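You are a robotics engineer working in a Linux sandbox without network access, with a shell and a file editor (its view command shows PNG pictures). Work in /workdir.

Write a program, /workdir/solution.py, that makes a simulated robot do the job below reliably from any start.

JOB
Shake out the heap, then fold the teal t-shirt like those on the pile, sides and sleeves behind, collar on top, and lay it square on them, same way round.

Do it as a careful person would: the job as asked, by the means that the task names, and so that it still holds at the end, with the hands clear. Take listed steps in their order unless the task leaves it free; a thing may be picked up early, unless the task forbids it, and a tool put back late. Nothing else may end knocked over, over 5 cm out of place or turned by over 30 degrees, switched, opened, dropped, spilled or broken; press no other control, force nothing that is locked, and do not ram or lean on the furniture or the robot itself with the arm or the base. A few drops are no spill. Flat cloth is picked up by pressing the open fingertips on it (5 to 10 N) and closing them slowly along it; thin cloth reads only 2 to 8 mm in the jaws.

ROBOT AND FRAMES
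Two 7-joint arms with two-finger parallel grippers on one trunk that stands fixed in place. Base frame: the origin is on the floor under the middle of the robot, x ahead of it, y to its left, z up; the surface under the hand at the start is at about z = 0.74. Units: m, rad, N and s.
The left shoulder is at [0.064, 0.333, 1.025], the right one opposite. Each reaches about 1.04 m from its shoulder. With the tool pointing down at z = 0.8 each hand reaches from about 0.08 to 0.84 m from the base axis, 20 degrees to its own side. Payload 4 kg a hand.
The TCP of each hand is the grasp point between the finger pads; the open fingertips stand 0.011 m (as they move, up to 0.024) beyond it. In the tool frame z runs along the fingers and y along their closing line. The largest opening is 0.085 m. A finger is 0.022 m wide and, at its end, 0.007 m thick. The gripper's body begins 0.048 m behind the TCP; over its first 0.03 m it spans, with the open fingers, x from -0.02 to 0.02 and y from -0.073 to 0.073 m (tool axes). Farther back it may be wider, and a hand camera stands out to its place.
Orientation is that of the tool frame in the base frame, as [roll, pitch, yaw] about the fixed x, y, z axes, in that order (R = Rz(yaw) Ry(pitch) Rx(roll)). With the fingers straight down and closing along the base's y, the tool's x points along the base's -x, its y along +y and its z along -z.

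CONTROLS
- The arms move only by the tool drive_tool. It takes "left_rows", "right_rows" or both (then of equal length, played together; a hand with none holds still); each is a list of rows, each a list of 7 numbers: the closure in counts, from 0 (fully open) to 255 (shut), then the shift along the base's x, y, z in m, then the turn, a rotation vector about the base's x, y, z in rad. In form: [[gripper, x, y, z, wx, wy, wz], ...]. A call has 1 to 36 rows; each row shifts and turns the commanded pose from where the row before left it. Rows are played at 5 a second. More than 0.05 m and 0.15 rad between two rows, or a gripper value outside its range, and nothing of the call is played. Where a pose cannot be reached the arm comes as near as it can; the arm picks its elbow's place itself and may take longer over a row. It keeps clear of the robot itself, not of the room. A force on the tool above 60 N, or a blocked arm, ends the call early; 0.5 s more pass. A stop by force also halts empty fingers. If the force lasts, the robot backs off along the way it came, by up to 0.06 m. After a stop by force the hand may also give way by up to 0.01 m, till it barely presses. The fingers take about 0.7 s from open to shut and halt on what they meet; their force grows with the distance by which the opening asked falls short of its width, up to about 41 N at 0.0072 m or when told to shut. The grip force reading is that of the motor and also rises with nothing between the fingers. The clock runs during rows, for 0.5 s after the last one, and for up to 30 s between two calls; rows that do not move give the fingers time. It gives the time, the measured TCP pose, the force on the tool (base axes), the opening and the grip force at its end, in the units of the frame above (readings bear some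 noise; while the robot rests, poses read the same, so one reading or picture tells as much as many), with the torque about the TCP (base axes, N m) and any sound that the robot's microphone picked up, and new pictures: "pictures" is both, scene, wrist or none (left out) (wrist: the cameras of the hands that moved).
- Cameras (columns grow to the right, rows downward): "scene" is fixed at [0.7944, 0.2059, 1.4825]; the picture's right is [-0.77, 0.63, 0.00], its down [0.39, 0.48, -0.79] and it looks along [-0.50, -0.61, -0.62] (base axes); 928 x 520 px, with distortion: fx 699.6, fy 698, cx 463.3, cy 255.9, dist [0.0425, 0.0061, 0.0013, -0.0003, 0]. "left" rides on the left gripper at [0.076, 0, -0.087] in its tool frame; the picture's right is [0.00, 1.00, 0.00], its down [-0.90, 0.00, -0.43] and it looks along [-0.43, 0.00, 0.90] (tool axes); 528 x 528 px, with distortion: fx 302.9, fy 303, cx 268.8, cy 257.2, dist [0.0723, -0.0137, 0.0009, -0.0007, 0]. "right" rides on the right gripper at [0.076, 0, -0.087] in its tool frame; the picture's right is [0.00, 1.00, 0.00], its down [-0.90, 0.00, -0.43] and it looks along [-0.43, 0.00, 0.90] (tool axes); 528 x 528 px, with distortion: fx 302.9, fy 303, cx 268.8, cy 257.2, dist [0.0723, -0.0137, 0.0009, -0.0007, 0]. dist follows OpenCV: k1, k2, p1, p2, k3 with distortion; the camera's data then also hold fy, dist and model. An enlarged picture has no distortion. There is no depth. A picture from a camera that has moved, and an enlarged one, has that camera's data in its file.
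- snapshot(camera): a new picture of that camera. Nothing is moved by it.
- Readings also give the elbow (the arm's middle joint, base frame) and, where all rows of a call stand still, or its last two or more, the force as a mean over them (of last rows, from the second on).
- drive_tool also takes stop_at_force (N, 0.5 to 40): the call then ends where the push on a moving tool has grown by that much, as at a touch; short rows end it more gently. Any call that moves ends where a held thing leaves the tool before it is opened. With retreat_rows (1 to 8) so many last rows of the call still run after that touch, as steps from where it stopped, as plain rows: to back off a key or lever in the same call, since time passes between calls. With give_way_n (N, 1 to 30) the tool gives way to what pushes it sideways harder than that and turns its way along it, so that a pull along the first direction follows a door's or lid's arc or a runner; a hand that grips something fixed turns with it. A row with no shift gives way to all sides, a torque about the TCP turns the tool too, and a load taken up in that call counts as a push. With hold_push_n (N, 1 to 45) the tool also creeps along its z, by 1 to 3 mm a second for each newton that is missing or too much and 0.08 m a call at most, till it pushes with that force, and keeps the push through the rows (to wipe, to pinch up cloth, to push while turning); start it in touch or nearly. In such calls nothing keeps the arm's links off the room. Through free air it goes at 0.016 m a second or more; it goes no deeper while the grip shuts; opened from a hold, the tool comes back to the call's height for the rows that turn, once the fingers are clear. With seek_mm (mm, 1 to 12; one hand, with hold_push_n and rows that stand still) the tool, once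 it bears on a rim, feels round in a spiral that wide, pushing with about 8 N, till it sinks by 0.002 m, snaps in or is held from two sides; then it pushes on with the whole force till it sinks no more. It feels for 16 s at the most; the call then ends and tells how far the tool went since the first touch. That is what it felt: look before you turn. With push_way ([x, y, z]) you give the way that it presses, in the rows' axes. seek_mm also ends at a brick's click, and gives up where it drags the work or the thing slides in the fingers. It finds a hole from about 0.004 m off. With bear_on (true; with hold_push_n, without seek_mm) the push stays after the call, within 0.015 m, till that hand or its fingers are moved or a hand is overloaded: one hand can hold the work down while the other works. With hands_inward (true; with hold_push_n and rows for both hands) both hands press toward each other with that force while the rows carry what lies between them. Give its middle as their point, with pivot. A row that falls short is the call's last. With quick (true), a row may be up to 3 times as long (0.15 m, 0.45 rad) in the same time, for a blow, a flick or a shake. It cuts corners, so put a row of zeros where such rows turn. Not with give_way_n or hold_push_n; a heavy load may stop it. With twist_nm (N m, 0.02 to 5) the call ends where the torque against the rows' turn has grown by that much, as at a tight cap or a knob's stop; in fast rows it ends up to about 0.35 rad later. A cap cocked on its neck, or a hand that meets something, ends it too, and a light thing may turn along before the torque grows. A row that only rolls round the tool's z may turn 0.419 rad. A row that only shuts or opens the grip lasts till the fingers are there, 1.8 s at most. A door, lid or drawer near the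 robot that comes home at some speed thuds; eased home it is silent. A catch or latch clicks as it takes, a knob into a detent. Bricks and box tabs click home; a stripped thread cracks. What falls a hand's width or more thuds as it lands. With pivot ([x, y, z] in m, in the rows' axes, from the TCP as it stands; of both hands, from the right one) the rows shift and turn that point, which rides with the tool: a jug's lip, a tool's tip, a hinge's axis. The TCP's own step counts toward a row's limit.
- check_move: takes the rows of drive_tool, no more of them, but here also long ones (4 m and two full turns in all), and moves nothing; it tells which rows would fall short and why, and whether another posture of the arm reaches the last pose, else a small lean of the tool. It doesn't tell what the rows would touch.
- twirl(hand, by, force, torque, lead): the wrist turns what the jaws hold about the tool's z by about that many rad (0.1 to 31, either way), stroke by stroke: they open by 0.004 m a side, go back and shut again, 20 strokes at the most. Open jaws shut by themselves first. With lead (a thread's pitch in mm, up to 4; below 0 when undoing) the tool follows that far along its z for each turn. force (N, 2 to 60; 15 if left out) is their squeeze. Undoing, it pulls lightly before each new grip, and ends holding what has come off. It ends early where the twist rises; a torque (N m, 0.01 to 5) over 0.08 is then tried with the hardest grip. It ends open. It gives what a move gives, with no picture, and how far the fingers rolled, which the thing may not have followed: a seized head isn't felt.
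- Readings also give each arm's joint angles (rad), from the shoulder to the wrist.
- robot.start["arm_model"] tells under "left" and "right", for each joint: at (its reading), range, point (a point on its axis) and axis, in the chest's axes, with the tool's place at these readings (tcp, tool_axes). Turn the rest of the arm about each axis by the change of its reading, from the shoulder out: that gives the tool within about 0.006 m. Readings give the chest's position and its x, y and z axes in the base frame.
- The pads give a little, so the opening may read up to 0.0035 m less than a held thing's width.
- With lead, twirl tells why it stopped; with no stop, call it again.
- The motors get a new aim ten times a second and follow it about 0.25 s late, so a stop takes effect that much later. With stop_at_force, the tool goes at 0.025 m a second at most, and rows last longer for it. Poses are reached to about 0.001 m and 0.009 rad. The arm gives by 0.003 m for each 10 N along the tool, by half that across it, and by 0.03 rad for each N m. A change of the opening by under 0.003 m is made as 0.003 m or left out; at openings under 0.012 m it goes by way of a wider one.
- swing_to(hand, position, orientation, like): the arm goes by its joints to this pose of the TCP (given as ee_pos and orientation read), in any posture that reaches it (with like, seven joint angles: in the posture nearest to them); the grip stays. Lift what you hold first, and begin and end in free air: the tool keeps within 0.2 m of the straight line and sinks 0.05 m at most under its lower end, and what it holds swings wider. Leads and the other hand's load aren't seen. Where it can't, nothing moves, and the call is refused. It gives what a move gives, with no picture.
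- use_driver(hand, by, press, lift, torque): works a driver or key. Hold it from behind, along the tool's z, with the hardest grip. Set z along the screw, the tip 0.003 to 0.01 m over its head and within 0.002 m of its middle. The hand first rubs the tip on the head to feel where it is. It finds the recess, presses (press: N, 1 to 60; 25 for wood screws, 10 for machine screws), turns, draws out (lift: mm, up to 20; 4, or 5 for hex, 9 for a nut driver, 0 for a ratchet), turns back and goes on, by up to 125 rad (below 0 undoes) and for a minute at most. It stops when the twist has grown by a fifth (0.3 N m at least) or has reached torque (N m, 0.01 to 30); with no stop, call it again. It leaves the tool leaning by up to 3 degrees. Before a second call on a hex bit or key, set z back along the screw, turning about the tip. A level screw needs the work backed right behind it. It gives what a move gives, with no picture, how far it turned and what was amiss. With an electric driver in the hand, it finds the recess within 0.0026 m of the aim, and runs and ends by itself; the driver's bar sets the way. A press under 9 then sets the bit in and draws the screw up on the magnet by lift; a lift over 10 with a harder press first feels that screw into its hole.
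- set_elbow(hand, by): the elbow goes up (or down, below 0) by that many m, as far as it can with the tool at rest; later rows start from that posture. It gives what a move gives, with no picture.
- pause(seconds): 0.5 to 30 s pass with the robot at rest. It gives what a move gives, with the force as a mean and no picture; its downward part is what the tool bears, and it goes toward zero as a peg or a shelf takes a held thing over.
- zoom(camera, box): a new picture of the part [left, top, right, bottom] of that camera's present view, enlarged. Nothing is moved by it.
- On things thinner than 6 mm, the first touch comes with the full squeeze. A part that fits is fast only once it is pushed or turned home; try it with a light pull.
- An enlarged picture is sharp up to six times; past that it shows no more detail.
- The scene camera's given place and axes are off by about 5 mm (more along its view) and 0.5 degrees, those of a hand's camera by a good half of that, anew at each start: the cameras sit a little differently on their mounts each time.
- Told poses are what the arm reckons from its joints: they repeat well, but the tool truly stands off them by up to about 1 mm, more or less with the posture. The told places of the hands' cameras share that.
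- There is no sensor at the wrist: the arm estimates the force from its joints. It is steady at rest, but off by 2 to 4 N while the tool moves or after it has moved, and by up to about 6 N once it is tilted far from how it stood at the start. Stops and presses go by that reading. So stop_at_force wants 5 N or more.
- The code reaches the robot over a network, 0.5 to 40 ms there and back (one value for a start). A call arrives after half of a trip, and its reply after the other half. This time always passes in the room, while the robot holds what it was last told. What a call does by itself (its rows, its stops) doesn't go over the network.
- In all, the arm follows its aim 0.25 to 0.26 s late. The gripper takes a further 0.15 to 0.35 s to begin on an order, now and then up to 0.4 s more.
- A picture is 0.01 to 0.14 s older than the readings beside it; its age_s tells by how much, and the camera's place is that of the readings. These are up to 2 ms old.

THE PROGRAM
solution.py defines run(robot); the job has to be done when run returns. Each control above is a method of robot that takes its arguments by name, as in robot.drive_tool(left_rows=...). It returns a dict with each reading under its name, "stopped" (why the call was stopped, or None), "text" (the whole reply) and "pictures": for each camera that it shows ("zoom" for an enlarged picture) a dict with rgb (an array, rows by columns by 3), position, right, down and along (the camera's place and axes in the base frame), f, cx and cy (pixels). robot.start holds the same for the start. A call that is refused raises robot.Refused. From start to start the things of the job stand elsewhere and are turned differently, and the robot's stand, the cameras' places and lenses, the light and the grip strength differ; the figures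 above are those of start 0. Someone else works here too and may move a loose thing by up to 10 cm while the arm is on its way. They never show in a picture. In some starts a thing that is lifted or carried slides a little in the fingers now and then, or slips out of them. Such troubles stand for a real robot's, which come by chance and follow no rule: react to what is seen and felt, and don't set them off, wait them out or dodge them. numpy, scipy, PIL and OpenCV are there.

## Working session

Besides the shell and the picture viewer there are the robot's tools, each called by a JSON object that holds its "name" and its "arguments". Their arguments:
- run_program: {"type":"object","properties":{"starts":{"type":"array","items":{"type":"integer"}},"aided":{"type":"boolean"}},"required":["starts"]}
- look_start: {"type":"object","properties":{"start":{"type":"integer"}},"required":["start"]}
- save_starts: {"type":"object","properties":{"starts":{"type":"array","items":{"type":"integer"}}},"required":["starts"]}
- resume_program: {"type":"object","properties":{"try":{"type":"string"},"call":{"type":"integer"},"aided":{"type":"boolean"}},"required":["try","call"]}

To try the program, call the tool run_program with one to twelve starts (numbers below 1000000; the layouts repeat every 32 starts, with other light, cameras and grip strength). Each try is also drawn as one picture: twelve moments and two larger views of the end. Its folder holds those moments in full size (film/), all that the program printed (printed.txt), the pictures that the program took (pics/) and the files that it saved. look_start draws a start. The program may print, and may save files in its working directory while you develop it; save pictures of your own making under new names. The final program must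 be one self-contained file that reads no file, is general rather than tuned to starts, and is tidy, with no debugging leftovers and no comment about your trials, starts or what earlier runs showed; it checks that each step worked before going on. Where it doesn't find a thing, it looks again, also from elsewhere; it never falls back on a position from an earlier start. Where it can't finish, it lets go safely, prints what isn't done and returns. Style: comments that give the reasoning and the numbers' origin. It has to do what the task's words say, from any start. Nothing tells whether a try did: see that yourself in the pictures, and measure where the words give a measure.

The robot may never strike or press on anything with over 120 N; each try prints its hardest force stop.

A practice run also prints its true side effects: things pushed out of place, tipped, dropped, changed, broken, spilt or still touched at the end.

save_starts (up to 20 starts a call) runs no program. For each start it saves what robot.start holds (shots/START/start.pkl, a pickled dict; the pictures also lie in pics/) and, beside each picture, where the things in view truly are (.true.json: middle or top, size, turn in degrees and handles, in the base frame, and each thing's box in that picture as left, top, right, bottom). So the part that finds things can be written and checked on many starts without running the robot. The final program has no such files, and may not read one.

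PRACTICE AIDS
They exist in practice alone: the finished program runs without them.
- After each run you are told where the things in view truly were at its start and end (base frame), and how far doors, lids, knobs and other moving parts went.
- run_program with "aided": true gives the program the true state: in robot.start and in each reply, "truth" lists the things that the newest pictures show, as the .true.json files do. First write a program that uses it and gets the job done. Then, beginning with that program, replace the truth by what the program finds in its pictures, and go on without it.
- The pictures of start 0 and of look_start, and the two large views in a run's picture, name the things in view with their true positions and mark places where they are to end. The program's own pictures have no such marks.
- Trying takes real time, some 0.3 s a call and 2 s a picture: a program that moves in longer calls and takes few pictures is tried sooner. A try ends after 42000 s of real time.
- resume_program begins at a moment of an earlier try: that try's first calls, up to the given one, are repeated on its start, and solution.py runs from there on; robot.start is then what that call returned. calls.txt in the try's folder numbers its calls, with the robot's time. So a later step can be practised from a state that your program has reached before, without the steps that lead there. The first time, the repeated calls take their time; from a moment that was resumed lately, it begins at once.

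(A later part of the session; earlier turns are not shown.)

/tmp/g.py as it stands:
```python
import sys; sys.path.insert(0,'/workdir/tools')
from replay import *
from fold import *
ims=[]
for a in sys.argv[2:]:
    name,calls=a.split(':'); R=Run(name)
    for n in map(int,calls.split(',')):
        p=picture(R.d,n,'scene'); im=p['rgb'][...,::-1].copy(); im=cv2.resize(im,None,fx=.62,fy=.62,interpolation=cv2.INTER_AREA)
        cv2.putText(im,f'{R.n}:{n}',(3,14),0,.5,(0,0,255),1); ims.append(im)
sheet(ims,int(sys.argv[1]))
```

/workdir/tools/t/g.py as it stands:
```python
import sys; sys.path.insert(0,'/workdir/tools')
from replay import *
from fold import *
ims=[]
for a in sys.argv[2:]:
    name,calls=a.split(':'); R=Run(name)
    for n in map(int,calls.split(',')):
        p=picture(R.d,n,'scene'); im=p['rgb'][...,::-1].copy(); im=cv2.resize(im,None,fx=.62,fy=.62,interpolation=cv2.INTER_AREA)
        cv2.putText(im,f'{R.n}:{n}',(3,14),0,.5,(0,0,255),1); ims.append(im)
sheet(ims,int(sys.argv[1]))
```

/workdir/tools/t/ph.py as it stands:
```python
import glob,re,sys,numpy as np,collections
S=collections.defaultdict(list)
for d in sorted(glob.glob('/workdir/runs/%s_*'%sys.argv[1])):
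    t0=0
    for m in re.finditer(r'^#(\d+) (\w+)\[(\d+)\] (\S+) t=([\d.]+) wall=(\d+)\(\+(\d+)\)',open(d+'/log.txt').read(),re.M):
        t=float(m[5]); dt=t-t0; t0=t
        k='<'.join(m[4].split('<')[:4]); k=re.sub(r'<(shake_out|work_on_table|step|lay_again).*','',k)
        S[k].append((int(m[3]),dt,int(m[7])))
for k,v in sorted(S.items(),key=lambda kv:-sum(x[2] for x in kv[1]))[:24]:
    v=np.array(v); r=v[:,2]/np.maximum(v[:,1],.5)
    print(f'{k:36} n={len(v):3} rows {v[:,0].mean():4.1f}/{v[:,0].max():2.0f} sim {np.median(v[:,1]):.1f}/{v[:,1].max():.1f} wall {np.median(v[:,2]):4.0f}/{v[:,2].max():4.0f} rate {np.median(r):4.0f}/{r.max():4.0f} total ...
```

```bash
cd /workdir/tools/t; python ph.py 017; echo; python ph.py 016 | head -12; cat /workdir/sim/world.py; sed -n 1,40p /workdir/sim/t10.py
```

```text
move<trail                           n=459 rows  5.3/ 6 sim 2.3/3.3 wall  101/ 281 rate   48/ 142 total  4215
move<carry<lay                       n=292 rows  4.3/ 6 sim 1.8/3.0 wall   93/ 351 rate   49/ 167 total  2386
move<lay                             n=162 rows  5.2/ 6 sim 2.3/3.2 wall  102/ 359 rate   49/ 138 total  1522
move<pinch<pinch<take_tip            n=219 rows  4.7/ 6 sim 2.1/3.0 wall   83/ 310 rate   41/ 119 total  1493
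close<shut<pinch<pinch               n=162 rows  4.0/ 4 sim 1.3/2.0 wall   82/ 195 rate   58/ 145 total  1154
close<pinch<pinch<take_tip           n=146 rows  4.0/ 4 sim 1.4/2.2 wall   86/ 171 rate   54/ 132 total  1075
move<shake<trail                     n=127 rows  5.4/ 6 sim 2.0/2.7 wall   84/ 236 rate   44/ 105 total   978
still<pinch<pinch<take_tip           n=152 rows  4.0/ 4 sim 1.3/1.9 wall   68/ 179 rate   51/ 138 total   939
move<take_sleeve                     n=140 rows  3.7/ 5 sim 1.5/2.5 wall   74/ 309 rate   49/ 166 total   898
still<release<take_sleeve            n= 88 rows  1.0/ 1 sim 1.4/2.4 wall   77/ 227 rate   55/ 162 total   665
move<carry<fold_across               n= 70 rows  4.7/ 6 sim 1.8/2.8 wall  100/ 253 rate   52/ 169 total   612
move<shake<lay                       n= 70 rows  6.0/ 6 sim 1.8/2.7 wall   82/ 200 rate   44/ 118 total   532
move<follow<fold_onto_pile           n= 42 rows  5.3/ 6 sim 2.2/2.7 wall  122/ 280 rate   55/ 112 total   464
move<release<take_sleeve             n= 88 rows  2.0/ 2 sim 1.0/1.7 wall   51/ 184 rate   50/ 167 total   369
close<shut<grasp                     n= 23 rows  4.0/ 4 sim 1.4/2.1 wall  112/ 153 rate   74/  95 total   220
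still<release                        n= 16 rows  1.0/ 1 sim 1.6/2.1 wall   76/ 121 rate   50/  58 total   107
still<release<fold_across            n= 10 rows  1.0/ 1 sim 1.7/2.1 wall   79/ 319 rate   58/ 152 total    97
close<pinch<pinch<fold_onto_pile     n=  8 rows  4.0/ 4 sim 1.9/2.2 wall  136/ 206 rate   71/ 114 total    90
close<pinch<pinch<fold_across        n= 10 rows  4.0/ 4 sim 1.9/2.4 wall  100/ 127 rate   52/  67 total    85
close<pinch<take_back<take_collar    n=  7 rows  4.0/ 4 sim 1.9/2.1 wall  126/ 136 rate   72/  97 total    72
pinch<pinch<take_tip<trail           n=  6 rows  3.0/ 3 sim 2.3/2.4 wall  127/ 147 rate   54/  65 total    64
still<pinch<pinch<fold_across        n= 11 rows  4.0/ 4 sim 1.3/2.2 wall   66/ 102 rate   49/  72 total    64
close<shut<pinch<take_back           n=  7 rows  4.0/ 4 sim 1.4/1.5 wall  104/ 135 rate   74/  90 total    60
move<grasp                           n= 31 rows  4.3/ 6 sim 2.2/3.1 wall    8/  92 rate    3/  40 total    59

move<trail                           n=163 rows  6.7/ 9 sim 2.3/3.1 wall  155/ 374 rate   68/ 156 total  2300
close<shut<pinch<pinch               n= 87 rows  6.0/ 6 sim 1.7/2.2 wall  147/ 316 rate   84/ 186 total  1135
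move<carry<lay<lay_flat              n= 67 rows  8.1/11 sim 2.8/3.9 wall  192/ 546 rate   63/ 153 total  1087
move<pinch<pinch<take_tip            n= 70 rows  7.2/11 sim 2.6/3.7 wall  132/ 346 rate   56/ 108 total   846
close<pinch<pinch<take_tip           n= 70 rows  6.0/ 6 sim 1.7/2.5 wall  124/ 486 rate   69/ 221 total   834
move<carry<lay                       n= 72 rows  5.4/ 7 sim 2.0/3.2 wall  128/ 387 rate   60/ 147 total   790
move<lay<lay_flat                    n= 47 rows  6.9/ 7 sim 2.4/3.4 wall  180/ 370 rate   75/ 147 total   760
still<pinch<pinch<take_tip           n= 77 rows  4.0/ 4 sim 1.3/2.1 wall   88/ 336 rate   64/ 258 total   655
close<shut<grasp                     n= 21 rows  6.0/ 6 sim 1.8/2.5 wall  280/ 419 rate  156/ 182 total   513
move<shake<trail                     n= 40 rows  6.7/10 sim 2.1/3.3 wall  130/ 383 rate   54/ 120 total   464
move<lay                             n= 24 rows 10.9/11 sim 3.5/3.8 wall  186/ 516 rate   61/ 147 total   437
move<carry<fold_across               n= 20 rows  6.6/ 9 sim 2.5/3.2 wall  176/ 498 rate   73/ 195 total   356
import sys,os,json,pickle; sys.path[:0]=['/workdir/sim','/workdir/tools']
import numpy as np, cv2
from scipy.spatial.transform import Rotation as Rot
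from cloth import *; import render
def rz(a): return Rot.from_euler('z',a).as_matrix()
def tipz(w): return 0.011+0.013*(1-(w/0.085)**2)
class Hand:
    def __init__(s,p):
        s.p=np.array(p,float); s.R=np.diag([1.,-1,-1]); s.w=0.085; s.aim=0.085; s.held=np.zeros(0,int); s.loc=None; s.drag=None; s.read=0.; s.shut=False
def folded(U):
    u,v=U.T.copy(); z=np.zeros(len(u)); m=abs(u)>.14; u[m]=np.sign(u[m])*(.28-abs(u[m])); z[m]-=.005
    m=v<.29; v[m]=.58-v[m]; z[m]=-.015-z[m]; return np.c_[v-.473,-u,z]
class World:
    def __init__(s,wall=-0.6,near=0.22,pile=(0.44,0.13,0.),**k):
        s.c=Cloth(**k); s.wall,s.near,s.back=wall,near,near+0.8; s.pile=np.array(pile,float); s.c.lo=[-9,wall+.002,.7415]; s.c.hi=[s.back-.002,9,9]
        s.H={'left':Hand([.4,.4,1.6]),'right':Hand([.4,-.4,1.6])}; s.t=0; s.calm=0; s.film=[]; s.arms=lambda:[]; s.one_layer=False
    def support(s,p):
        l=rz(-s.pile[2])[:2,:2]@(p[:2]-s.pile[:2]); return 0.783 if abs(l[0])<.18 and abs(l[1])<.143 else 0.74
    def meshes(s):
        c=s.c; X=folded(c.U)@rz(s.pile[2]).T+[*s.pile[:2],0.783]; T=c.T[c.tl>0]
        return [(c.X[:,:3],c.U,c.T,c.tl),(X,c.U,T,np.ones(len(T)))]
    def boxes(s):
        R=rz(s.pile[2]); L=[(np.r_[s.pile[:2],.743]+R@[.005,-.008,0],R,[.185,.15,.003],(215,170,120)),(np.r_[s.pile[:2],.756]+R@[-.012,-.006,0],R,[.165,.14,.011],render.TEAL)]
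        L.append((np.array([.62,s.pile[1]+.43,.78]),rz(.5),[.08,.08,.04],(235,190,50)))
        for h in s.H.values():
            for g in(-1,1):
                L.append((h.p+h.R@[0,g*(h.w/2+.0035),tipz(h.w)-.02],h.R,[.011,.0035,.02],(50,50,50))); L.append((h.p+h.R@[0,g*(h.w/2+.016),tipz(h.w)-.062],h.R,[.014,.012,.024],(40,40,40)))
            L.append((h.p+h.R@[0,0,-.105],h.R,[.03,.04,.04],(35,35,35)))
        return L+s.arms()
    def colliders(s,vel):
        B=[box(np.r_[s.pile[:2],.74],rz(s.pile[2]),[.168,.131,.033],.013,s.c.mus),box([.62,s.pile[1]+.43,.76],np.eye(3),[.02,.02,.001],.09)]
        for n,h in s.H.items():
            for g in(-1,1):
                tz=tipz(h.w); gap=(h.p+h.R[:,2]*tz)[2]-s.support(h.p); bare=h.drag is not None and not len(h.drag[(g+1)//2][0]); tz-=-0.003 if bare else max(0,0.014-gap)+0.003
                B.append(box(h.p+h.R@[0,g*(max(h.w,.008)/2+.005),tz-.03],h.R,[.009,.0025,.03],.0045,.4,vel[n]))
            B.append(box(h.p+h.R@[0,0,-.14],h.R,[.015,.025,.075],.02,.3,vel[n]))
        return np.array(B)
    def attach(s,n,idx):
        h=s.H[n]; h.held=np.array(idx,int); h.loc=(s.c.X[h.held,:3]-h.p)@h.R; h.shut=True; h.w=h.aim=0.008
    def fingers(s,h,dt):
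        c=s.c; L=(c.X[:,:3]-h.p)@h.R; tz=tipz(h.w)
        if h.aim>h.w+1e-4 and (not h.shut or h.aim>0.012):
            h.w=min(h.aim,h.w+0.12*dt); h.held=np.zeros(0,int); h.shut=False; h.drag=None
        elif h.aim<h.w-1e-4 and not h.shut:
            if h.drag is None:
                h.drag=[]
                for g in(-1,1):
                    tip=h.p+h.R@[0,g*(h.w/2+.003),tz]; d=c.X[:,:3]-tip; a=h.R[:,1]*[1,1,0]; a/=np.linalg.norm(a)+1e-9
                    m=(abs(d@a)<.003+c.h*.45)&(abs(d@[-a[1],a[0],0])<.009+c.h*.4)&(abs(d[:,2])<.03)&(tip[2]-s.support(tip)<.009)
                    h.drag.append((np.where(m)[0],-g*a))
            mid=(abs(L[:,0])<.011+c.h*.3)&(abs(L[:,1])<h.w/2+.001)&(L[:,2]<tz+.004)&(L[:,2]>-.05); c.Ve[mid&(c.W>0),2]+=np.where(c.X[mid&(c.W>0),2]-s.support(h.p)<.012,0.15,0)*any(len(i) for i,_ in h.drag)
            h.w=max(h.aim,h.w-0.1*dt); m=(abs(L[:,0])<.011+c.h*.3)&(abs(L[:,1])<max(h.w/2,.004)+.002)&(L[:,2]<tz+.001)&(L[:,2]>-.04)
            if h.aim<.006 and h.w<=min(0.008+0.0004*m.sum()/c.layers,0.03):
                h.shut=True; h.drag=None
                if m.sum()<2:
                    D=np.linalg.norm(L-[0,0,tz],axis=1); j=D.argsort()[:2]; m=np.zeros(len(D),bool); m[j[D[j]<.022]]=True
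                if m.sum()>=2: h.held=np.where(m)[0]; h.loc=L[m]; h.read=float(np.clip(np.ceil(m.sum()/c.layers/5)*0.0024,0.0024,0.02))
                else: h.read=0.
        else: h.drag=None
    def tick(s,poses,dt=0.01):
        c=s.c; vel={n:(poses[n][0]-h.p)/dt if n in poses else np.zeros(3) for n,h in s.H.items()}; s.t+=dt
        awake=s.calm<0.6
        for n,h in s.H.items():
            mv=n in poses and (abs(vel[n]).max()>1e-4 or abs(poses[n][1]-h.R).max()>1e-5)
            if (mv or (abs(h.aim-h.w)>1e-4 and not(h.shut and h.aim<.012))) and (len(h.held) or (abs(c.X[:,:3]-(h.p-.03*h.R[:,2]))<.075).all(1).any()): awake=True; s.calm=min(s.calm,0.3 if not len(h.held) else 0)
        if awake: B=s.colliders(vel)
        c.W[:]=1
        for n,h in s.H.items():
            if n in poses: h.p,h.R=poses[n]
            if abs(h.aim-h.w)>1e-4: s.fingers(h,dt)
            else: h.drag=None
            if len(h.held): c.W[h.held]=0; c.Ve[h.held,:3]=(h.p+h.loc@h.R.T-c.X[h.held,:3])/dt
            for i,a in h.drag or[]: c.W[i]=0; c.Ve[i,:3]=a*0.05
        if awake: c.step(dt,B); s.calm=s.calm+dt if c.M[0]<0.006 else 0
    def view(s,kind='top',n=330,txt=''):
        cam={'top':render.lookat([.58,s.wall+.48,4.7],[.58,s.wall+.48,.74],n*3.96/1.05,n,n,(1,0,0)),'side':render.lookat([1.9,s.wall-.7,1.9],[.55,s.wall+.4,1.0],n*1.75,n,n),
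             'back':render.lookat([-1.2,s.wall+.9,1.9],[.55,s.wall+.4,1.0],n*1.75,n,n)}[kind]
        im=render.draw(cam,n,n,s,s.boxes(),False); cv2.putText(im,f'{s.t:.0f} {txt}',(3,12),0,.42,(255,40,40),1); return im
    def shot(s,kind='top',txt=''): s.film.append(s.view(kind,txt=txt))
    def save(s,path='/workdir/v/a.png',per=6): sheet(s.film,path,per)
    # idealised helpers for physics studies
    def place(s,x,y,yaw,face=1):
        c=s.c; c.X[:,:3]=np.c_[c.U[:,1]-.33,-c.U[:,0]*face,.7418+(c.side*face+c.layers-1)*c.th/2]@rz(yaw).T+[x,y,0]; c.Ve[:]=0; c.m=-1; s.calm=0
        c.X[:,2]+=np.array([s.support(p)>.75 for p in c.X]).any()*.048
    def at(s,u,v): return s.c.X[s.c.idx(u,v),:3].copy()
    def go(s,T=None,v=0.25,**to):
        """to: hand=(pos, R or None)"""
        to={n:(t if isinstance(t,tuple) else(t,None)) for n,t in to.items()}; A={n:(s.H[n].p.copy(),s.H[n].R.copy()) for n in to}
        if T is None: T=max([np.linalg.norm(t[0]-A[n][0])/v for n,t in to.items()]+[.1])
        N=max(1,round(T/.01)); rv={n:np.zeros(3) if t[1] is None else Rot.from_matrix(t[1]@A[n][1].T).as_rotvec() for n,t in to.items()}
        for k in range(1,N+1): s.tick({n:(A[n][0]+(np.array(t[0])-A[n][0])*k/N,Rot.from_rotvec(rv[n]*k/N).as_matrix()@A[n][1]) for n,t in to.items()})
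    def pinch(s,w=0.05,**to):
        """to: hand=(xy, closing azimuth in deg)"""
        for n,(p,a) in to.items(): h=s.H[n]; h.w=h.aim=w; h.shut=False; h.held=np.zeros(0,int); h.R=down(a); h.p=np.r_[p[:2],max(.8,s.c.X[np.linalg.norm(s.c.X[:,:2]-p[:2],axis=1)<.05,2].max(initial=0)+.03)]
        s.go(**{n:np.r_[s.H[n].p[:2],s.support(s.H[n].p)+tipz(w)+.002] for n in to})
        for n in to: s.H[n].aim=0
        for k in range(int(w/.001)+3): s.tick({n:(np.r_[s.H[n].p[:2],s.support(s.H[n].p)+tipz(s.H[n].w)+.002],s.H[n].R) for n in to})
    def free(s,*names,w=0.04):
        for n in names: s.H[n].aim=w
        s.go(.4); s.go(**{n:s.H[n].p+[0,0,.1] for n in names})
        for n in names: s.H[n].p=np.array([0,0,9.])
        s.go(.4)
def down(a): return rz(np.radians(a-90))@np.diag([1.,-1,-1])
def sheet(L,path='/workdir/v/a.png',per=6):
    L=list(L)+[0*L[0]]*(-len(L)%per); cv2.imwrite(path,np.vstack([np.hstack(L[i:i+per]) for i in range(0,len(L),per)])[:,:,::-1])
from world import *
from multiprocessing import Pool
A=np.array
def job(a):
    c,layers,sl,extra=a; w=World(wall=-.5,pile=(.43,.2,0),c=c,layers=layers,h=.0115 if layers==1 else .013); w.pile[1]=.9
    w.place(.6,-.1,-np.pi/2,-1); w.go(.3)
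    sg=1 if w.at(.2,.02)[0]>w.at(-.2,.02)[0] else -1
    P=[w.at(sg*.21,.025),w.at(sg*sl[0],sl[1])]; d=np.linalg.norm(P[0]-P[1])+extra
    w.pinch(.045,left=(P[0],70),right=(P[1],90)); y=-.35; w.pile[1]=.2
    to=lambda x,z,**k:w.go(left=A([x,y+d,z+.022]),right=A([x,y,z+.022]),**k)
    w.pile[1]=.9; to(.8,1.1); to(.92,1.46); w.pile[1]=.2
    for z in(1.36,1.46,1.36,1.46): to(.92,z,T=.2)
    w.go(.5); w.shot('side',str(a)); w.shot('back'); print(a,'low',(1.46-w.c.X[:,2].min()).round(3),'d',d.round(3))
    to(.95,1.41); to(.75,1.24); to(.45,.95); to(.27,.81); w.shot('side')
    w.free('left','right'); w.go(.3); w.shot(); w.shot('side')
    return w.film
if __name__=='__main__':
    T=(.322,.465); M=(.295,.43)
    with Pool(2) as p: R=p.map(job,[(.018,1,T,0),(.028,1,T,0),(.022,2,T,0),(.022,1,T,.02),(.022,1,M,0),(.022,1,T,-.02)],1)
    sheet([cv2.resize(i,(300,300),interpolation=cv2.INTER_AREA) for i in sum(R,[])],per=5)
```

```bash
cd /workdir/tools/t; python g.py 4 017_start140:75,76,77,78 017_start149:89,90,91,92 017_start133:40,41,42,43 017_start142:240,241,242,243
```

```text
(no output)
```

View /workdir/v/a.png

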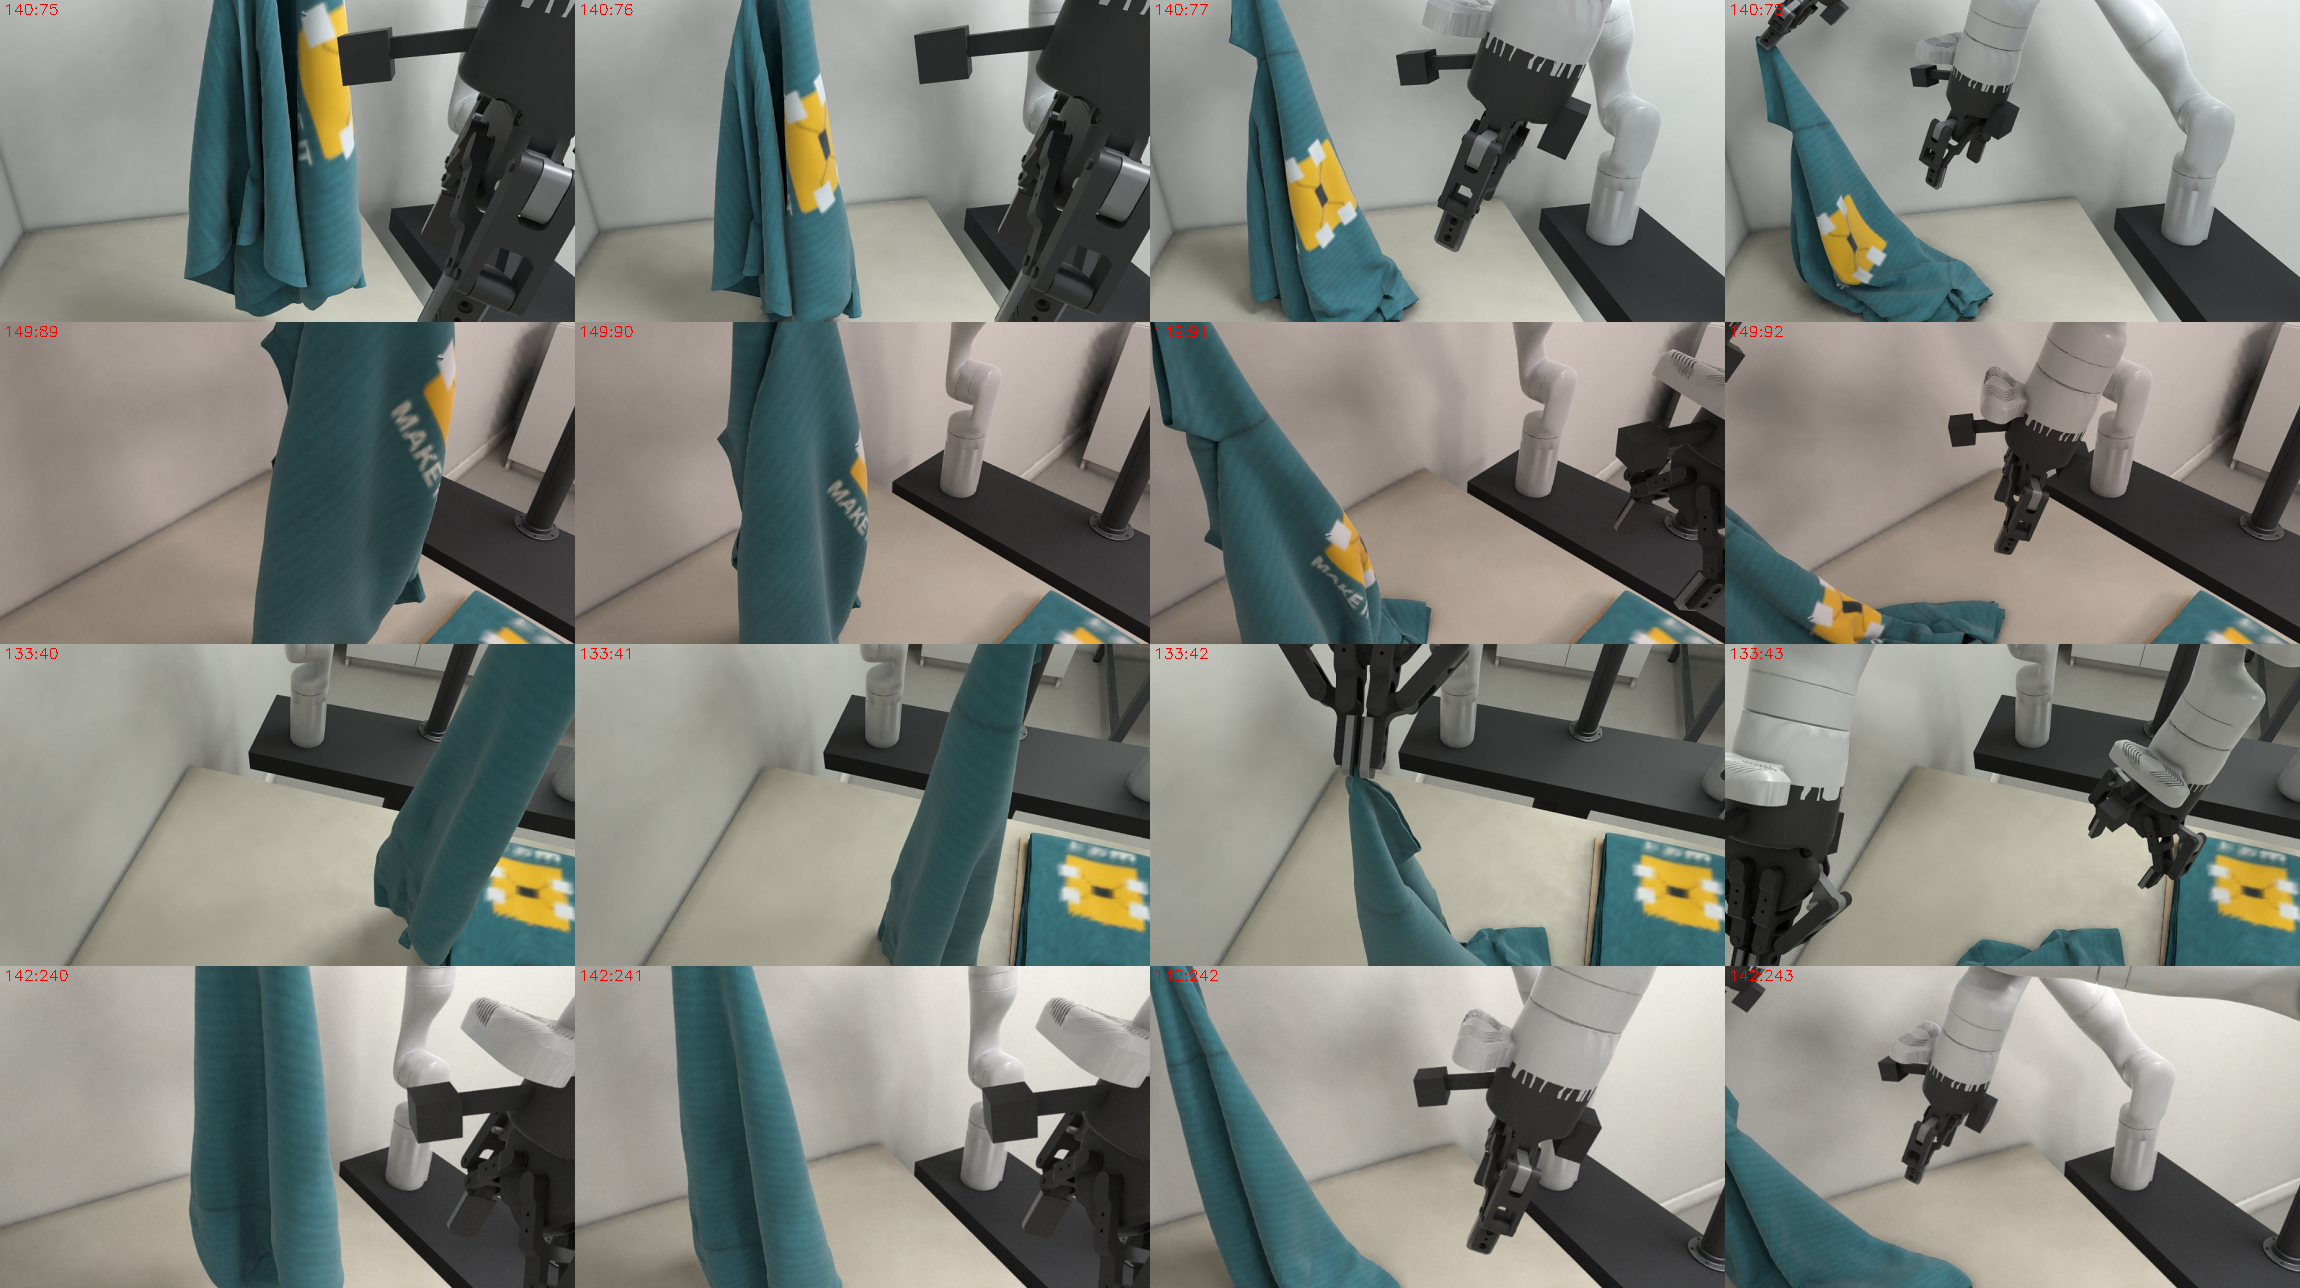

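```bash
cd /workdir/tools/t; cat d.py h.py; python d.py 4 017_start132:232 017_start141:203 017_start142:95 017_start143:104,159 017_start134:70 017_start133:94 017_start145:89 | tail -3
```

```text
import sys,time; sys.path.insert(0,'/workdir/tools')
from replay import *
from fold import *
ims=[]
for a in sys.argv[2:]:
    name,calls=a.split(':'); R=Run(name)
    for n in map(int,calls.split(',')):
        J=job(R,n); J.photos=[R.photo(n),R.photo(n+1)]
        view=TopView(J.photos,TABLE+.004); im=image(view); im=np.clip(im*1.25,0,255).astype(np.uint8)
        T=R.truth(n+1)
        for q,c in zip(T['own_corners']+[T['neck']],[(0,0,255)]*2+[(255,0,0)]*2+[(255,255,255)]): cv2.circle(im,px(q),3,c,-1)
        outline(im,J.pile,band(-.12,.27,.153),(0,255,0))
        y=px((0,J.wall))[0]; im=im[40:380,max(y-420,0):y+20]; im=cv2.copyMakeBorder(im,0,0,0,440-im.shape[1],0)
        cv2.putText(im,f'{R.n}:{n}',(3,14),0,.5,(0,255,255),1); ims.append(im)
sheet(ims,int(sys.argv[1]))
# own-frame view of looks: h.py per kind run:calls
import sys,time; sys.path.insert(0,'/workdir/tools')
from replay import *
from fold import *
ims=[]; k=800
for a in sys.argv[3:]:
    name,calls=a.split(':'); R=Run(name)
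    for n in map(int,calls.split(',')):
        J=job(R,n); J.photos=[R.photo(n),R.photo(n+1)]; half=sys.argv[2]=='h'
        view=J.shirt_view(J.photos); pose=view.prints(HALVED_TURN if half else SPREAD_TURN)[0]
        x0,x1=(.3,-.2) if half else (.3,-.45)
        g=np.stack(np.meshgrid(np.arange(x0,x1,-1/k),np.arange(.38,-.38,-1/k),indexing='ij'),-1); W=np.dstack([placed(pose,g),np.full(g.shape[:2],TABLE+.006)])
        out=np.zeros(g.shape[:2]+(3,),np.uint8); best=np.zeros(g.shape[:2])
        for ph in J.photos:
            u,v=project(ph.picture,W); ray=W-ph.eye; st=-ray[...,2]/np.linalg.norm(ray,axis=2)*cv2.remap(ph.clear,u,v,cv2.INTER_NEAREST)
            im=cv2.remap(np.clip(ph.rgb*1.35,0,255).astype(np.uint8)[...,::-1].copy(),u,v,cv2.INTER_CUBIC); out[st>best]=im[st>best]; best=np.maximum(best,st)
        P=lambda q:(int(round((.38-q[1])*k)),int(round((x0-q[0])*k)))
        cv2.polylines(out,[np.array([P(q) for q in (mirrored([(FOLD_EDGE,SEAM),*SLEEVE,SHOULDER,*NECK]) if half else SHIRT)])],True,(0,255,255),1)
        cv2.polylines(out,[np.array([P(q) for q in own(pose,placed(J.pile,band(-.118,.254,.143)))])],True,(0,255,0),1)
        T=R.truth(n+1)
        for q,c in zip(own(pose,np.array(T['own_corners']+[T['neck']])[:,:2]),[(0,0,255)]*2+[(255,0,0)]*2+[(255,255,255)]): cv2.circle(out,P(q),4,c,-1)
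        nx=[i for i,x in enumerate(R.L,1) if i>n and 'shut' in x[3]][:1]
        for i in nx:
            A=R.arms(i)
            if i-n<9:
                for h in HANDS: cv2.drawMarker(out,P(own(pose,A.tip(h)[:2])),(255,0,255),0,14,2)
        cv2.putText(out,f'{R.n}:{n} {pose.round(2)}',(3,14),0,.5,(0,0,255),1); ims.append(out)
sheet(ims,int(sys.argv[1]))
```

View /workdir/v/a.png

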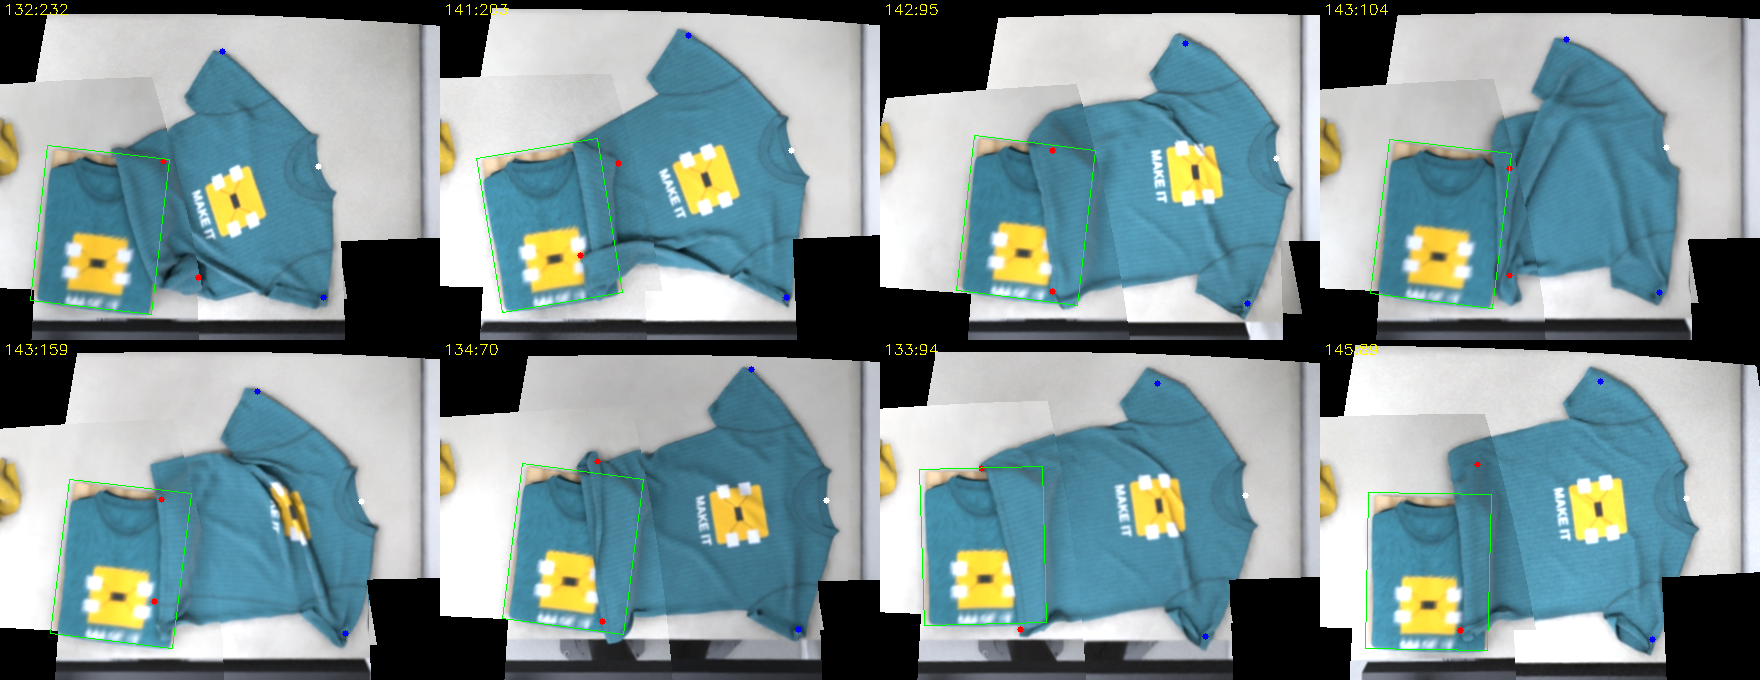

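```bash
cd /workdir/tools/t; python h.py 3 h 017_start133:114 017_start145:109 017_start134:90,243 017_start136:205 017_start143:234 017_start147:155 017_start149:217 017_start150:105 | tail -3; cp /workdir/v/a.png /workdir/v/a1.png; cd ..; cat final.py; for s in 134 136 143 147 149 150; do grep -n "on the pile at" ../runs/017_start$s/log.txt | head -1 | cut -c1-20; done
```

```text
# usage: final.py per px_per_m z run:call[,call] ... : view in the pile's axes (truth), red = pile's true box, green = +-2.5 cm
from replay import *
per,k,z=int(sys.argv[1]),float(sys.argv[2]),float(sys.argv[3]); ims=[]
for a in sys.argv[4:]:
    name,calls=a.split(':'); R=Run(name)
    P0=[t for x in R.L if x[2] for t in x[2].get('truth',[]) if t['name'].startswith('folded') and t['centre'][2]>.77][-1]
    pose=np.array([*P0['centre'][:2],P0['yaw']+90])
    for n in map(int,calls.split(',')):
        g=np.stack(np.meshgrid(np.arange(.25,-.25,-1/k),np.arange(.21,-.21,-1/k),indexing='ij'),-1); W=np.dstack([fold.placed(pose,g),np.full(g.shape[:2],z)])
        ph=R.photo(n); u,v=fold.project(ph.picture,W); im=cv2.remap(np.clip(ph.rgb*1.3,0,255).astype(np.uint8)[...,::-1].copy(),u,v,cv2.INTER_CUBIC)
        P=lambda q:(int(round((.21-q[1])*k)),int(round((.25-q[0])*k)))
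        for m,c in((0,(0,0,255)),(.025,(0,200,0)),(-.025,(0,200,0))): cv2.rectangle(im,P((.186+m,.143+m)),P((-.186-m,-.143-m)),c,1)
        T=R.truth(n)
        if T and 'own_corners' in T:
            for q,c in zip(fold.own(pose,np.array(T['own_corners']+[T['neck']])[:,:2]),[(0,0,255)]*2+[(255,0,0)]*2+[(255,255,255)]): cv2.circle(im,P(q),3,c,-1)
            for q in fold.own(pose,np.array(T['corners'])[:,:2]): cv2.circle(im,P(q),3,(255,0,255),-1)
        cv2.putText(im,f"{R.n}:{n} top {T and T.get('top_z')} eye {fold.own(pose,ph.eye[:2]).round(2)}",(3,14),0,.45,(0,0,255),1); ims.append(im)
sheet(ims,per)
988:on the pile at [
832:on the pile at [
949:on the pile at [
657:on the pile at [
878:on the pile at [
472:on the pile at [Traceback (most recent call last):
  File "/workdir/tools/t/h.py", line 10, in <module>
    view=J.shirt_view(J.photos); pose=view.prints(HALVED_TURN if half else SPREAD_TURN)[0]
                                      ~~~~~~~~~~~~~~~~~~~~~~~~~~~~~~~~~~~~~~~~~~~~~~~~~^^^
IndexError: list index out of range
```

View /workdir/v/a1.png

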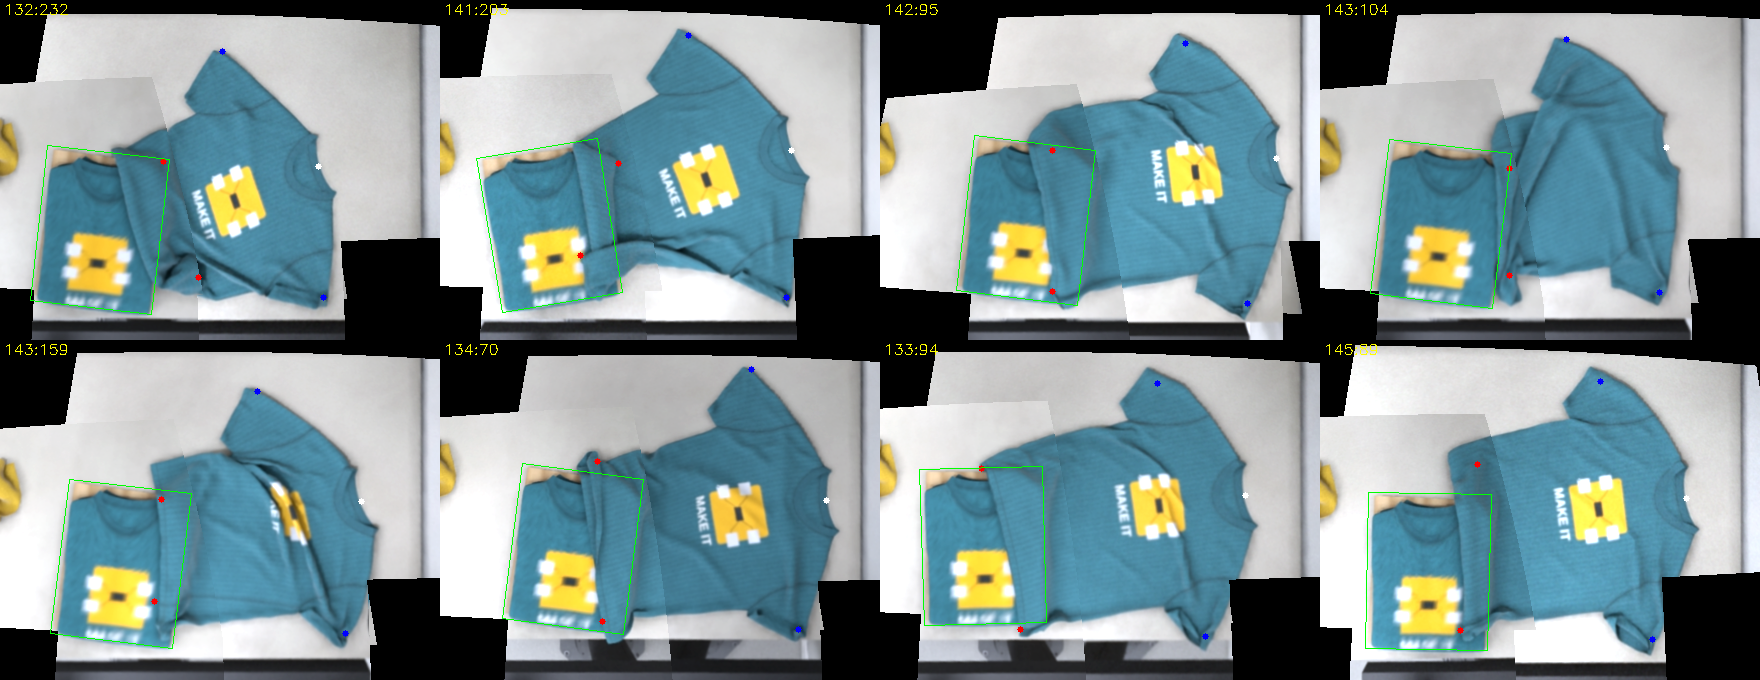

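```bash
cd /workdir/tools/t; sed -i "s/view=J.shirt_view(J.photos); pose=view.prints(HALVED_TURN if half else SPREAD_TURN)\[0\]/pose=J.halved_pose(TopView(J.photos[1:2],TABLE+.006)) if half else J.shirt_view(J.photos).prints(SPREAD_TURN)[0]/" h.py; python h.py 3 h 017_start133:114 017_start145:109 017_start134:90,243 017_start136:205 017_start143:234 017_start147:155 017_start149:217 017_start150:105 | tail -3; cp /workdir/v/a.png /workdir/v/a1.png; cd ..; python final.py 3 1100 0.795 017_start134:265 017_start136:225 017_start143:255 017_start147:176 017_start149:237 017_start150:125; cp /workdir/v/a.png /workdir/v/a2.png
```

```text
(no output)
```

View /workdir/v/a1.png

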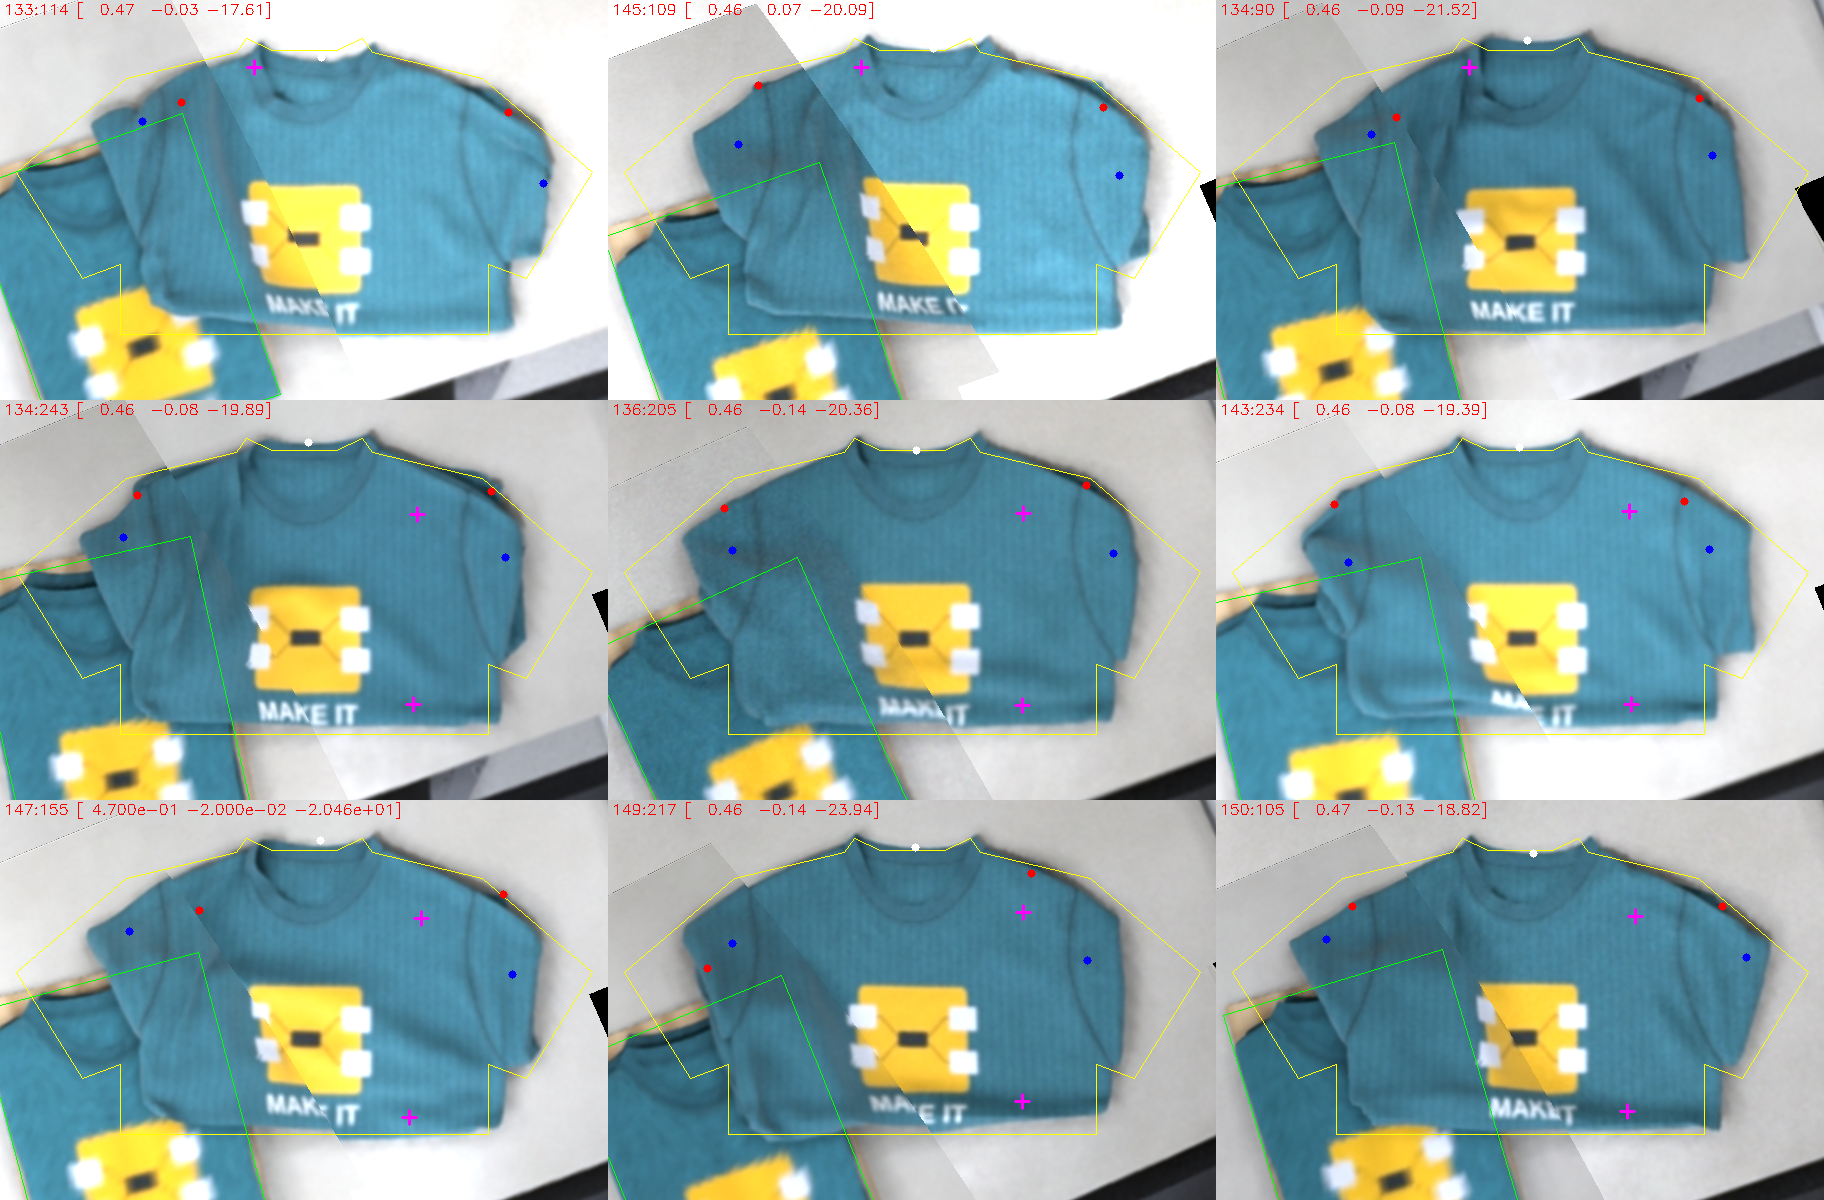

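View /workdir/v/a2.png

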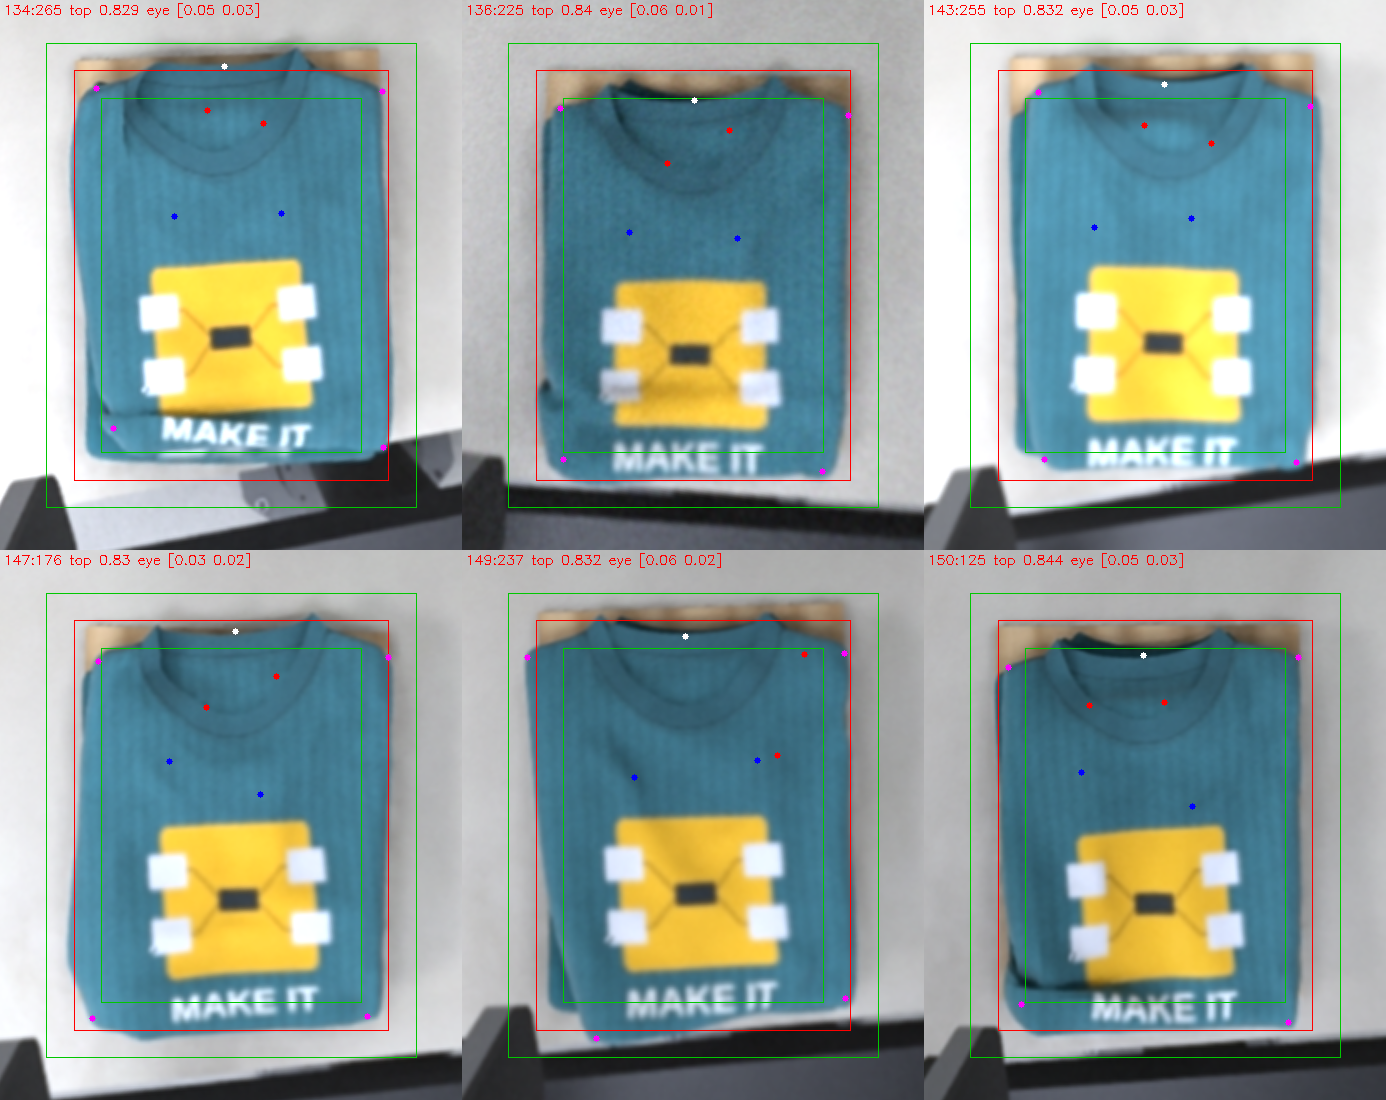

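```bash
cd /workdir/tools; cat side.py; python side.py 017_start134:265 017_start136:225 017_start143:255 017_start147:176 017_start149:237 017_start150:125 | tail
```

```text
# usage: side.py run:first_call ... : the inspection pictures after a final look
from replay import *
ims=[]
for a in sys.argv[1:]:
    name,n=a.split(':'); R=Run(name); n=int(n); I=index(R.d)
    for k,cam in sorted(I):
        if n<k<=n+10 and 'inspect' not in '' and R.L[k-1][0] in('zoom','snapshot') and k>n+1:
            im=cv2.imread(I[k,cam]+'.png'); h,w=im.shape[:2]; s=min(h,w); im=cv2.resize(im[(h-s)//2:(h+s)//2,(w-s)//2:(w+s)//2],(380,380),interpolation=cv2.INTER_AREA)
            cv2.putText(im,f'{R.n}:{k}',(3,14),0,.5,(0,0,255),1); ims.append(im)
sheet(ims,5)
```

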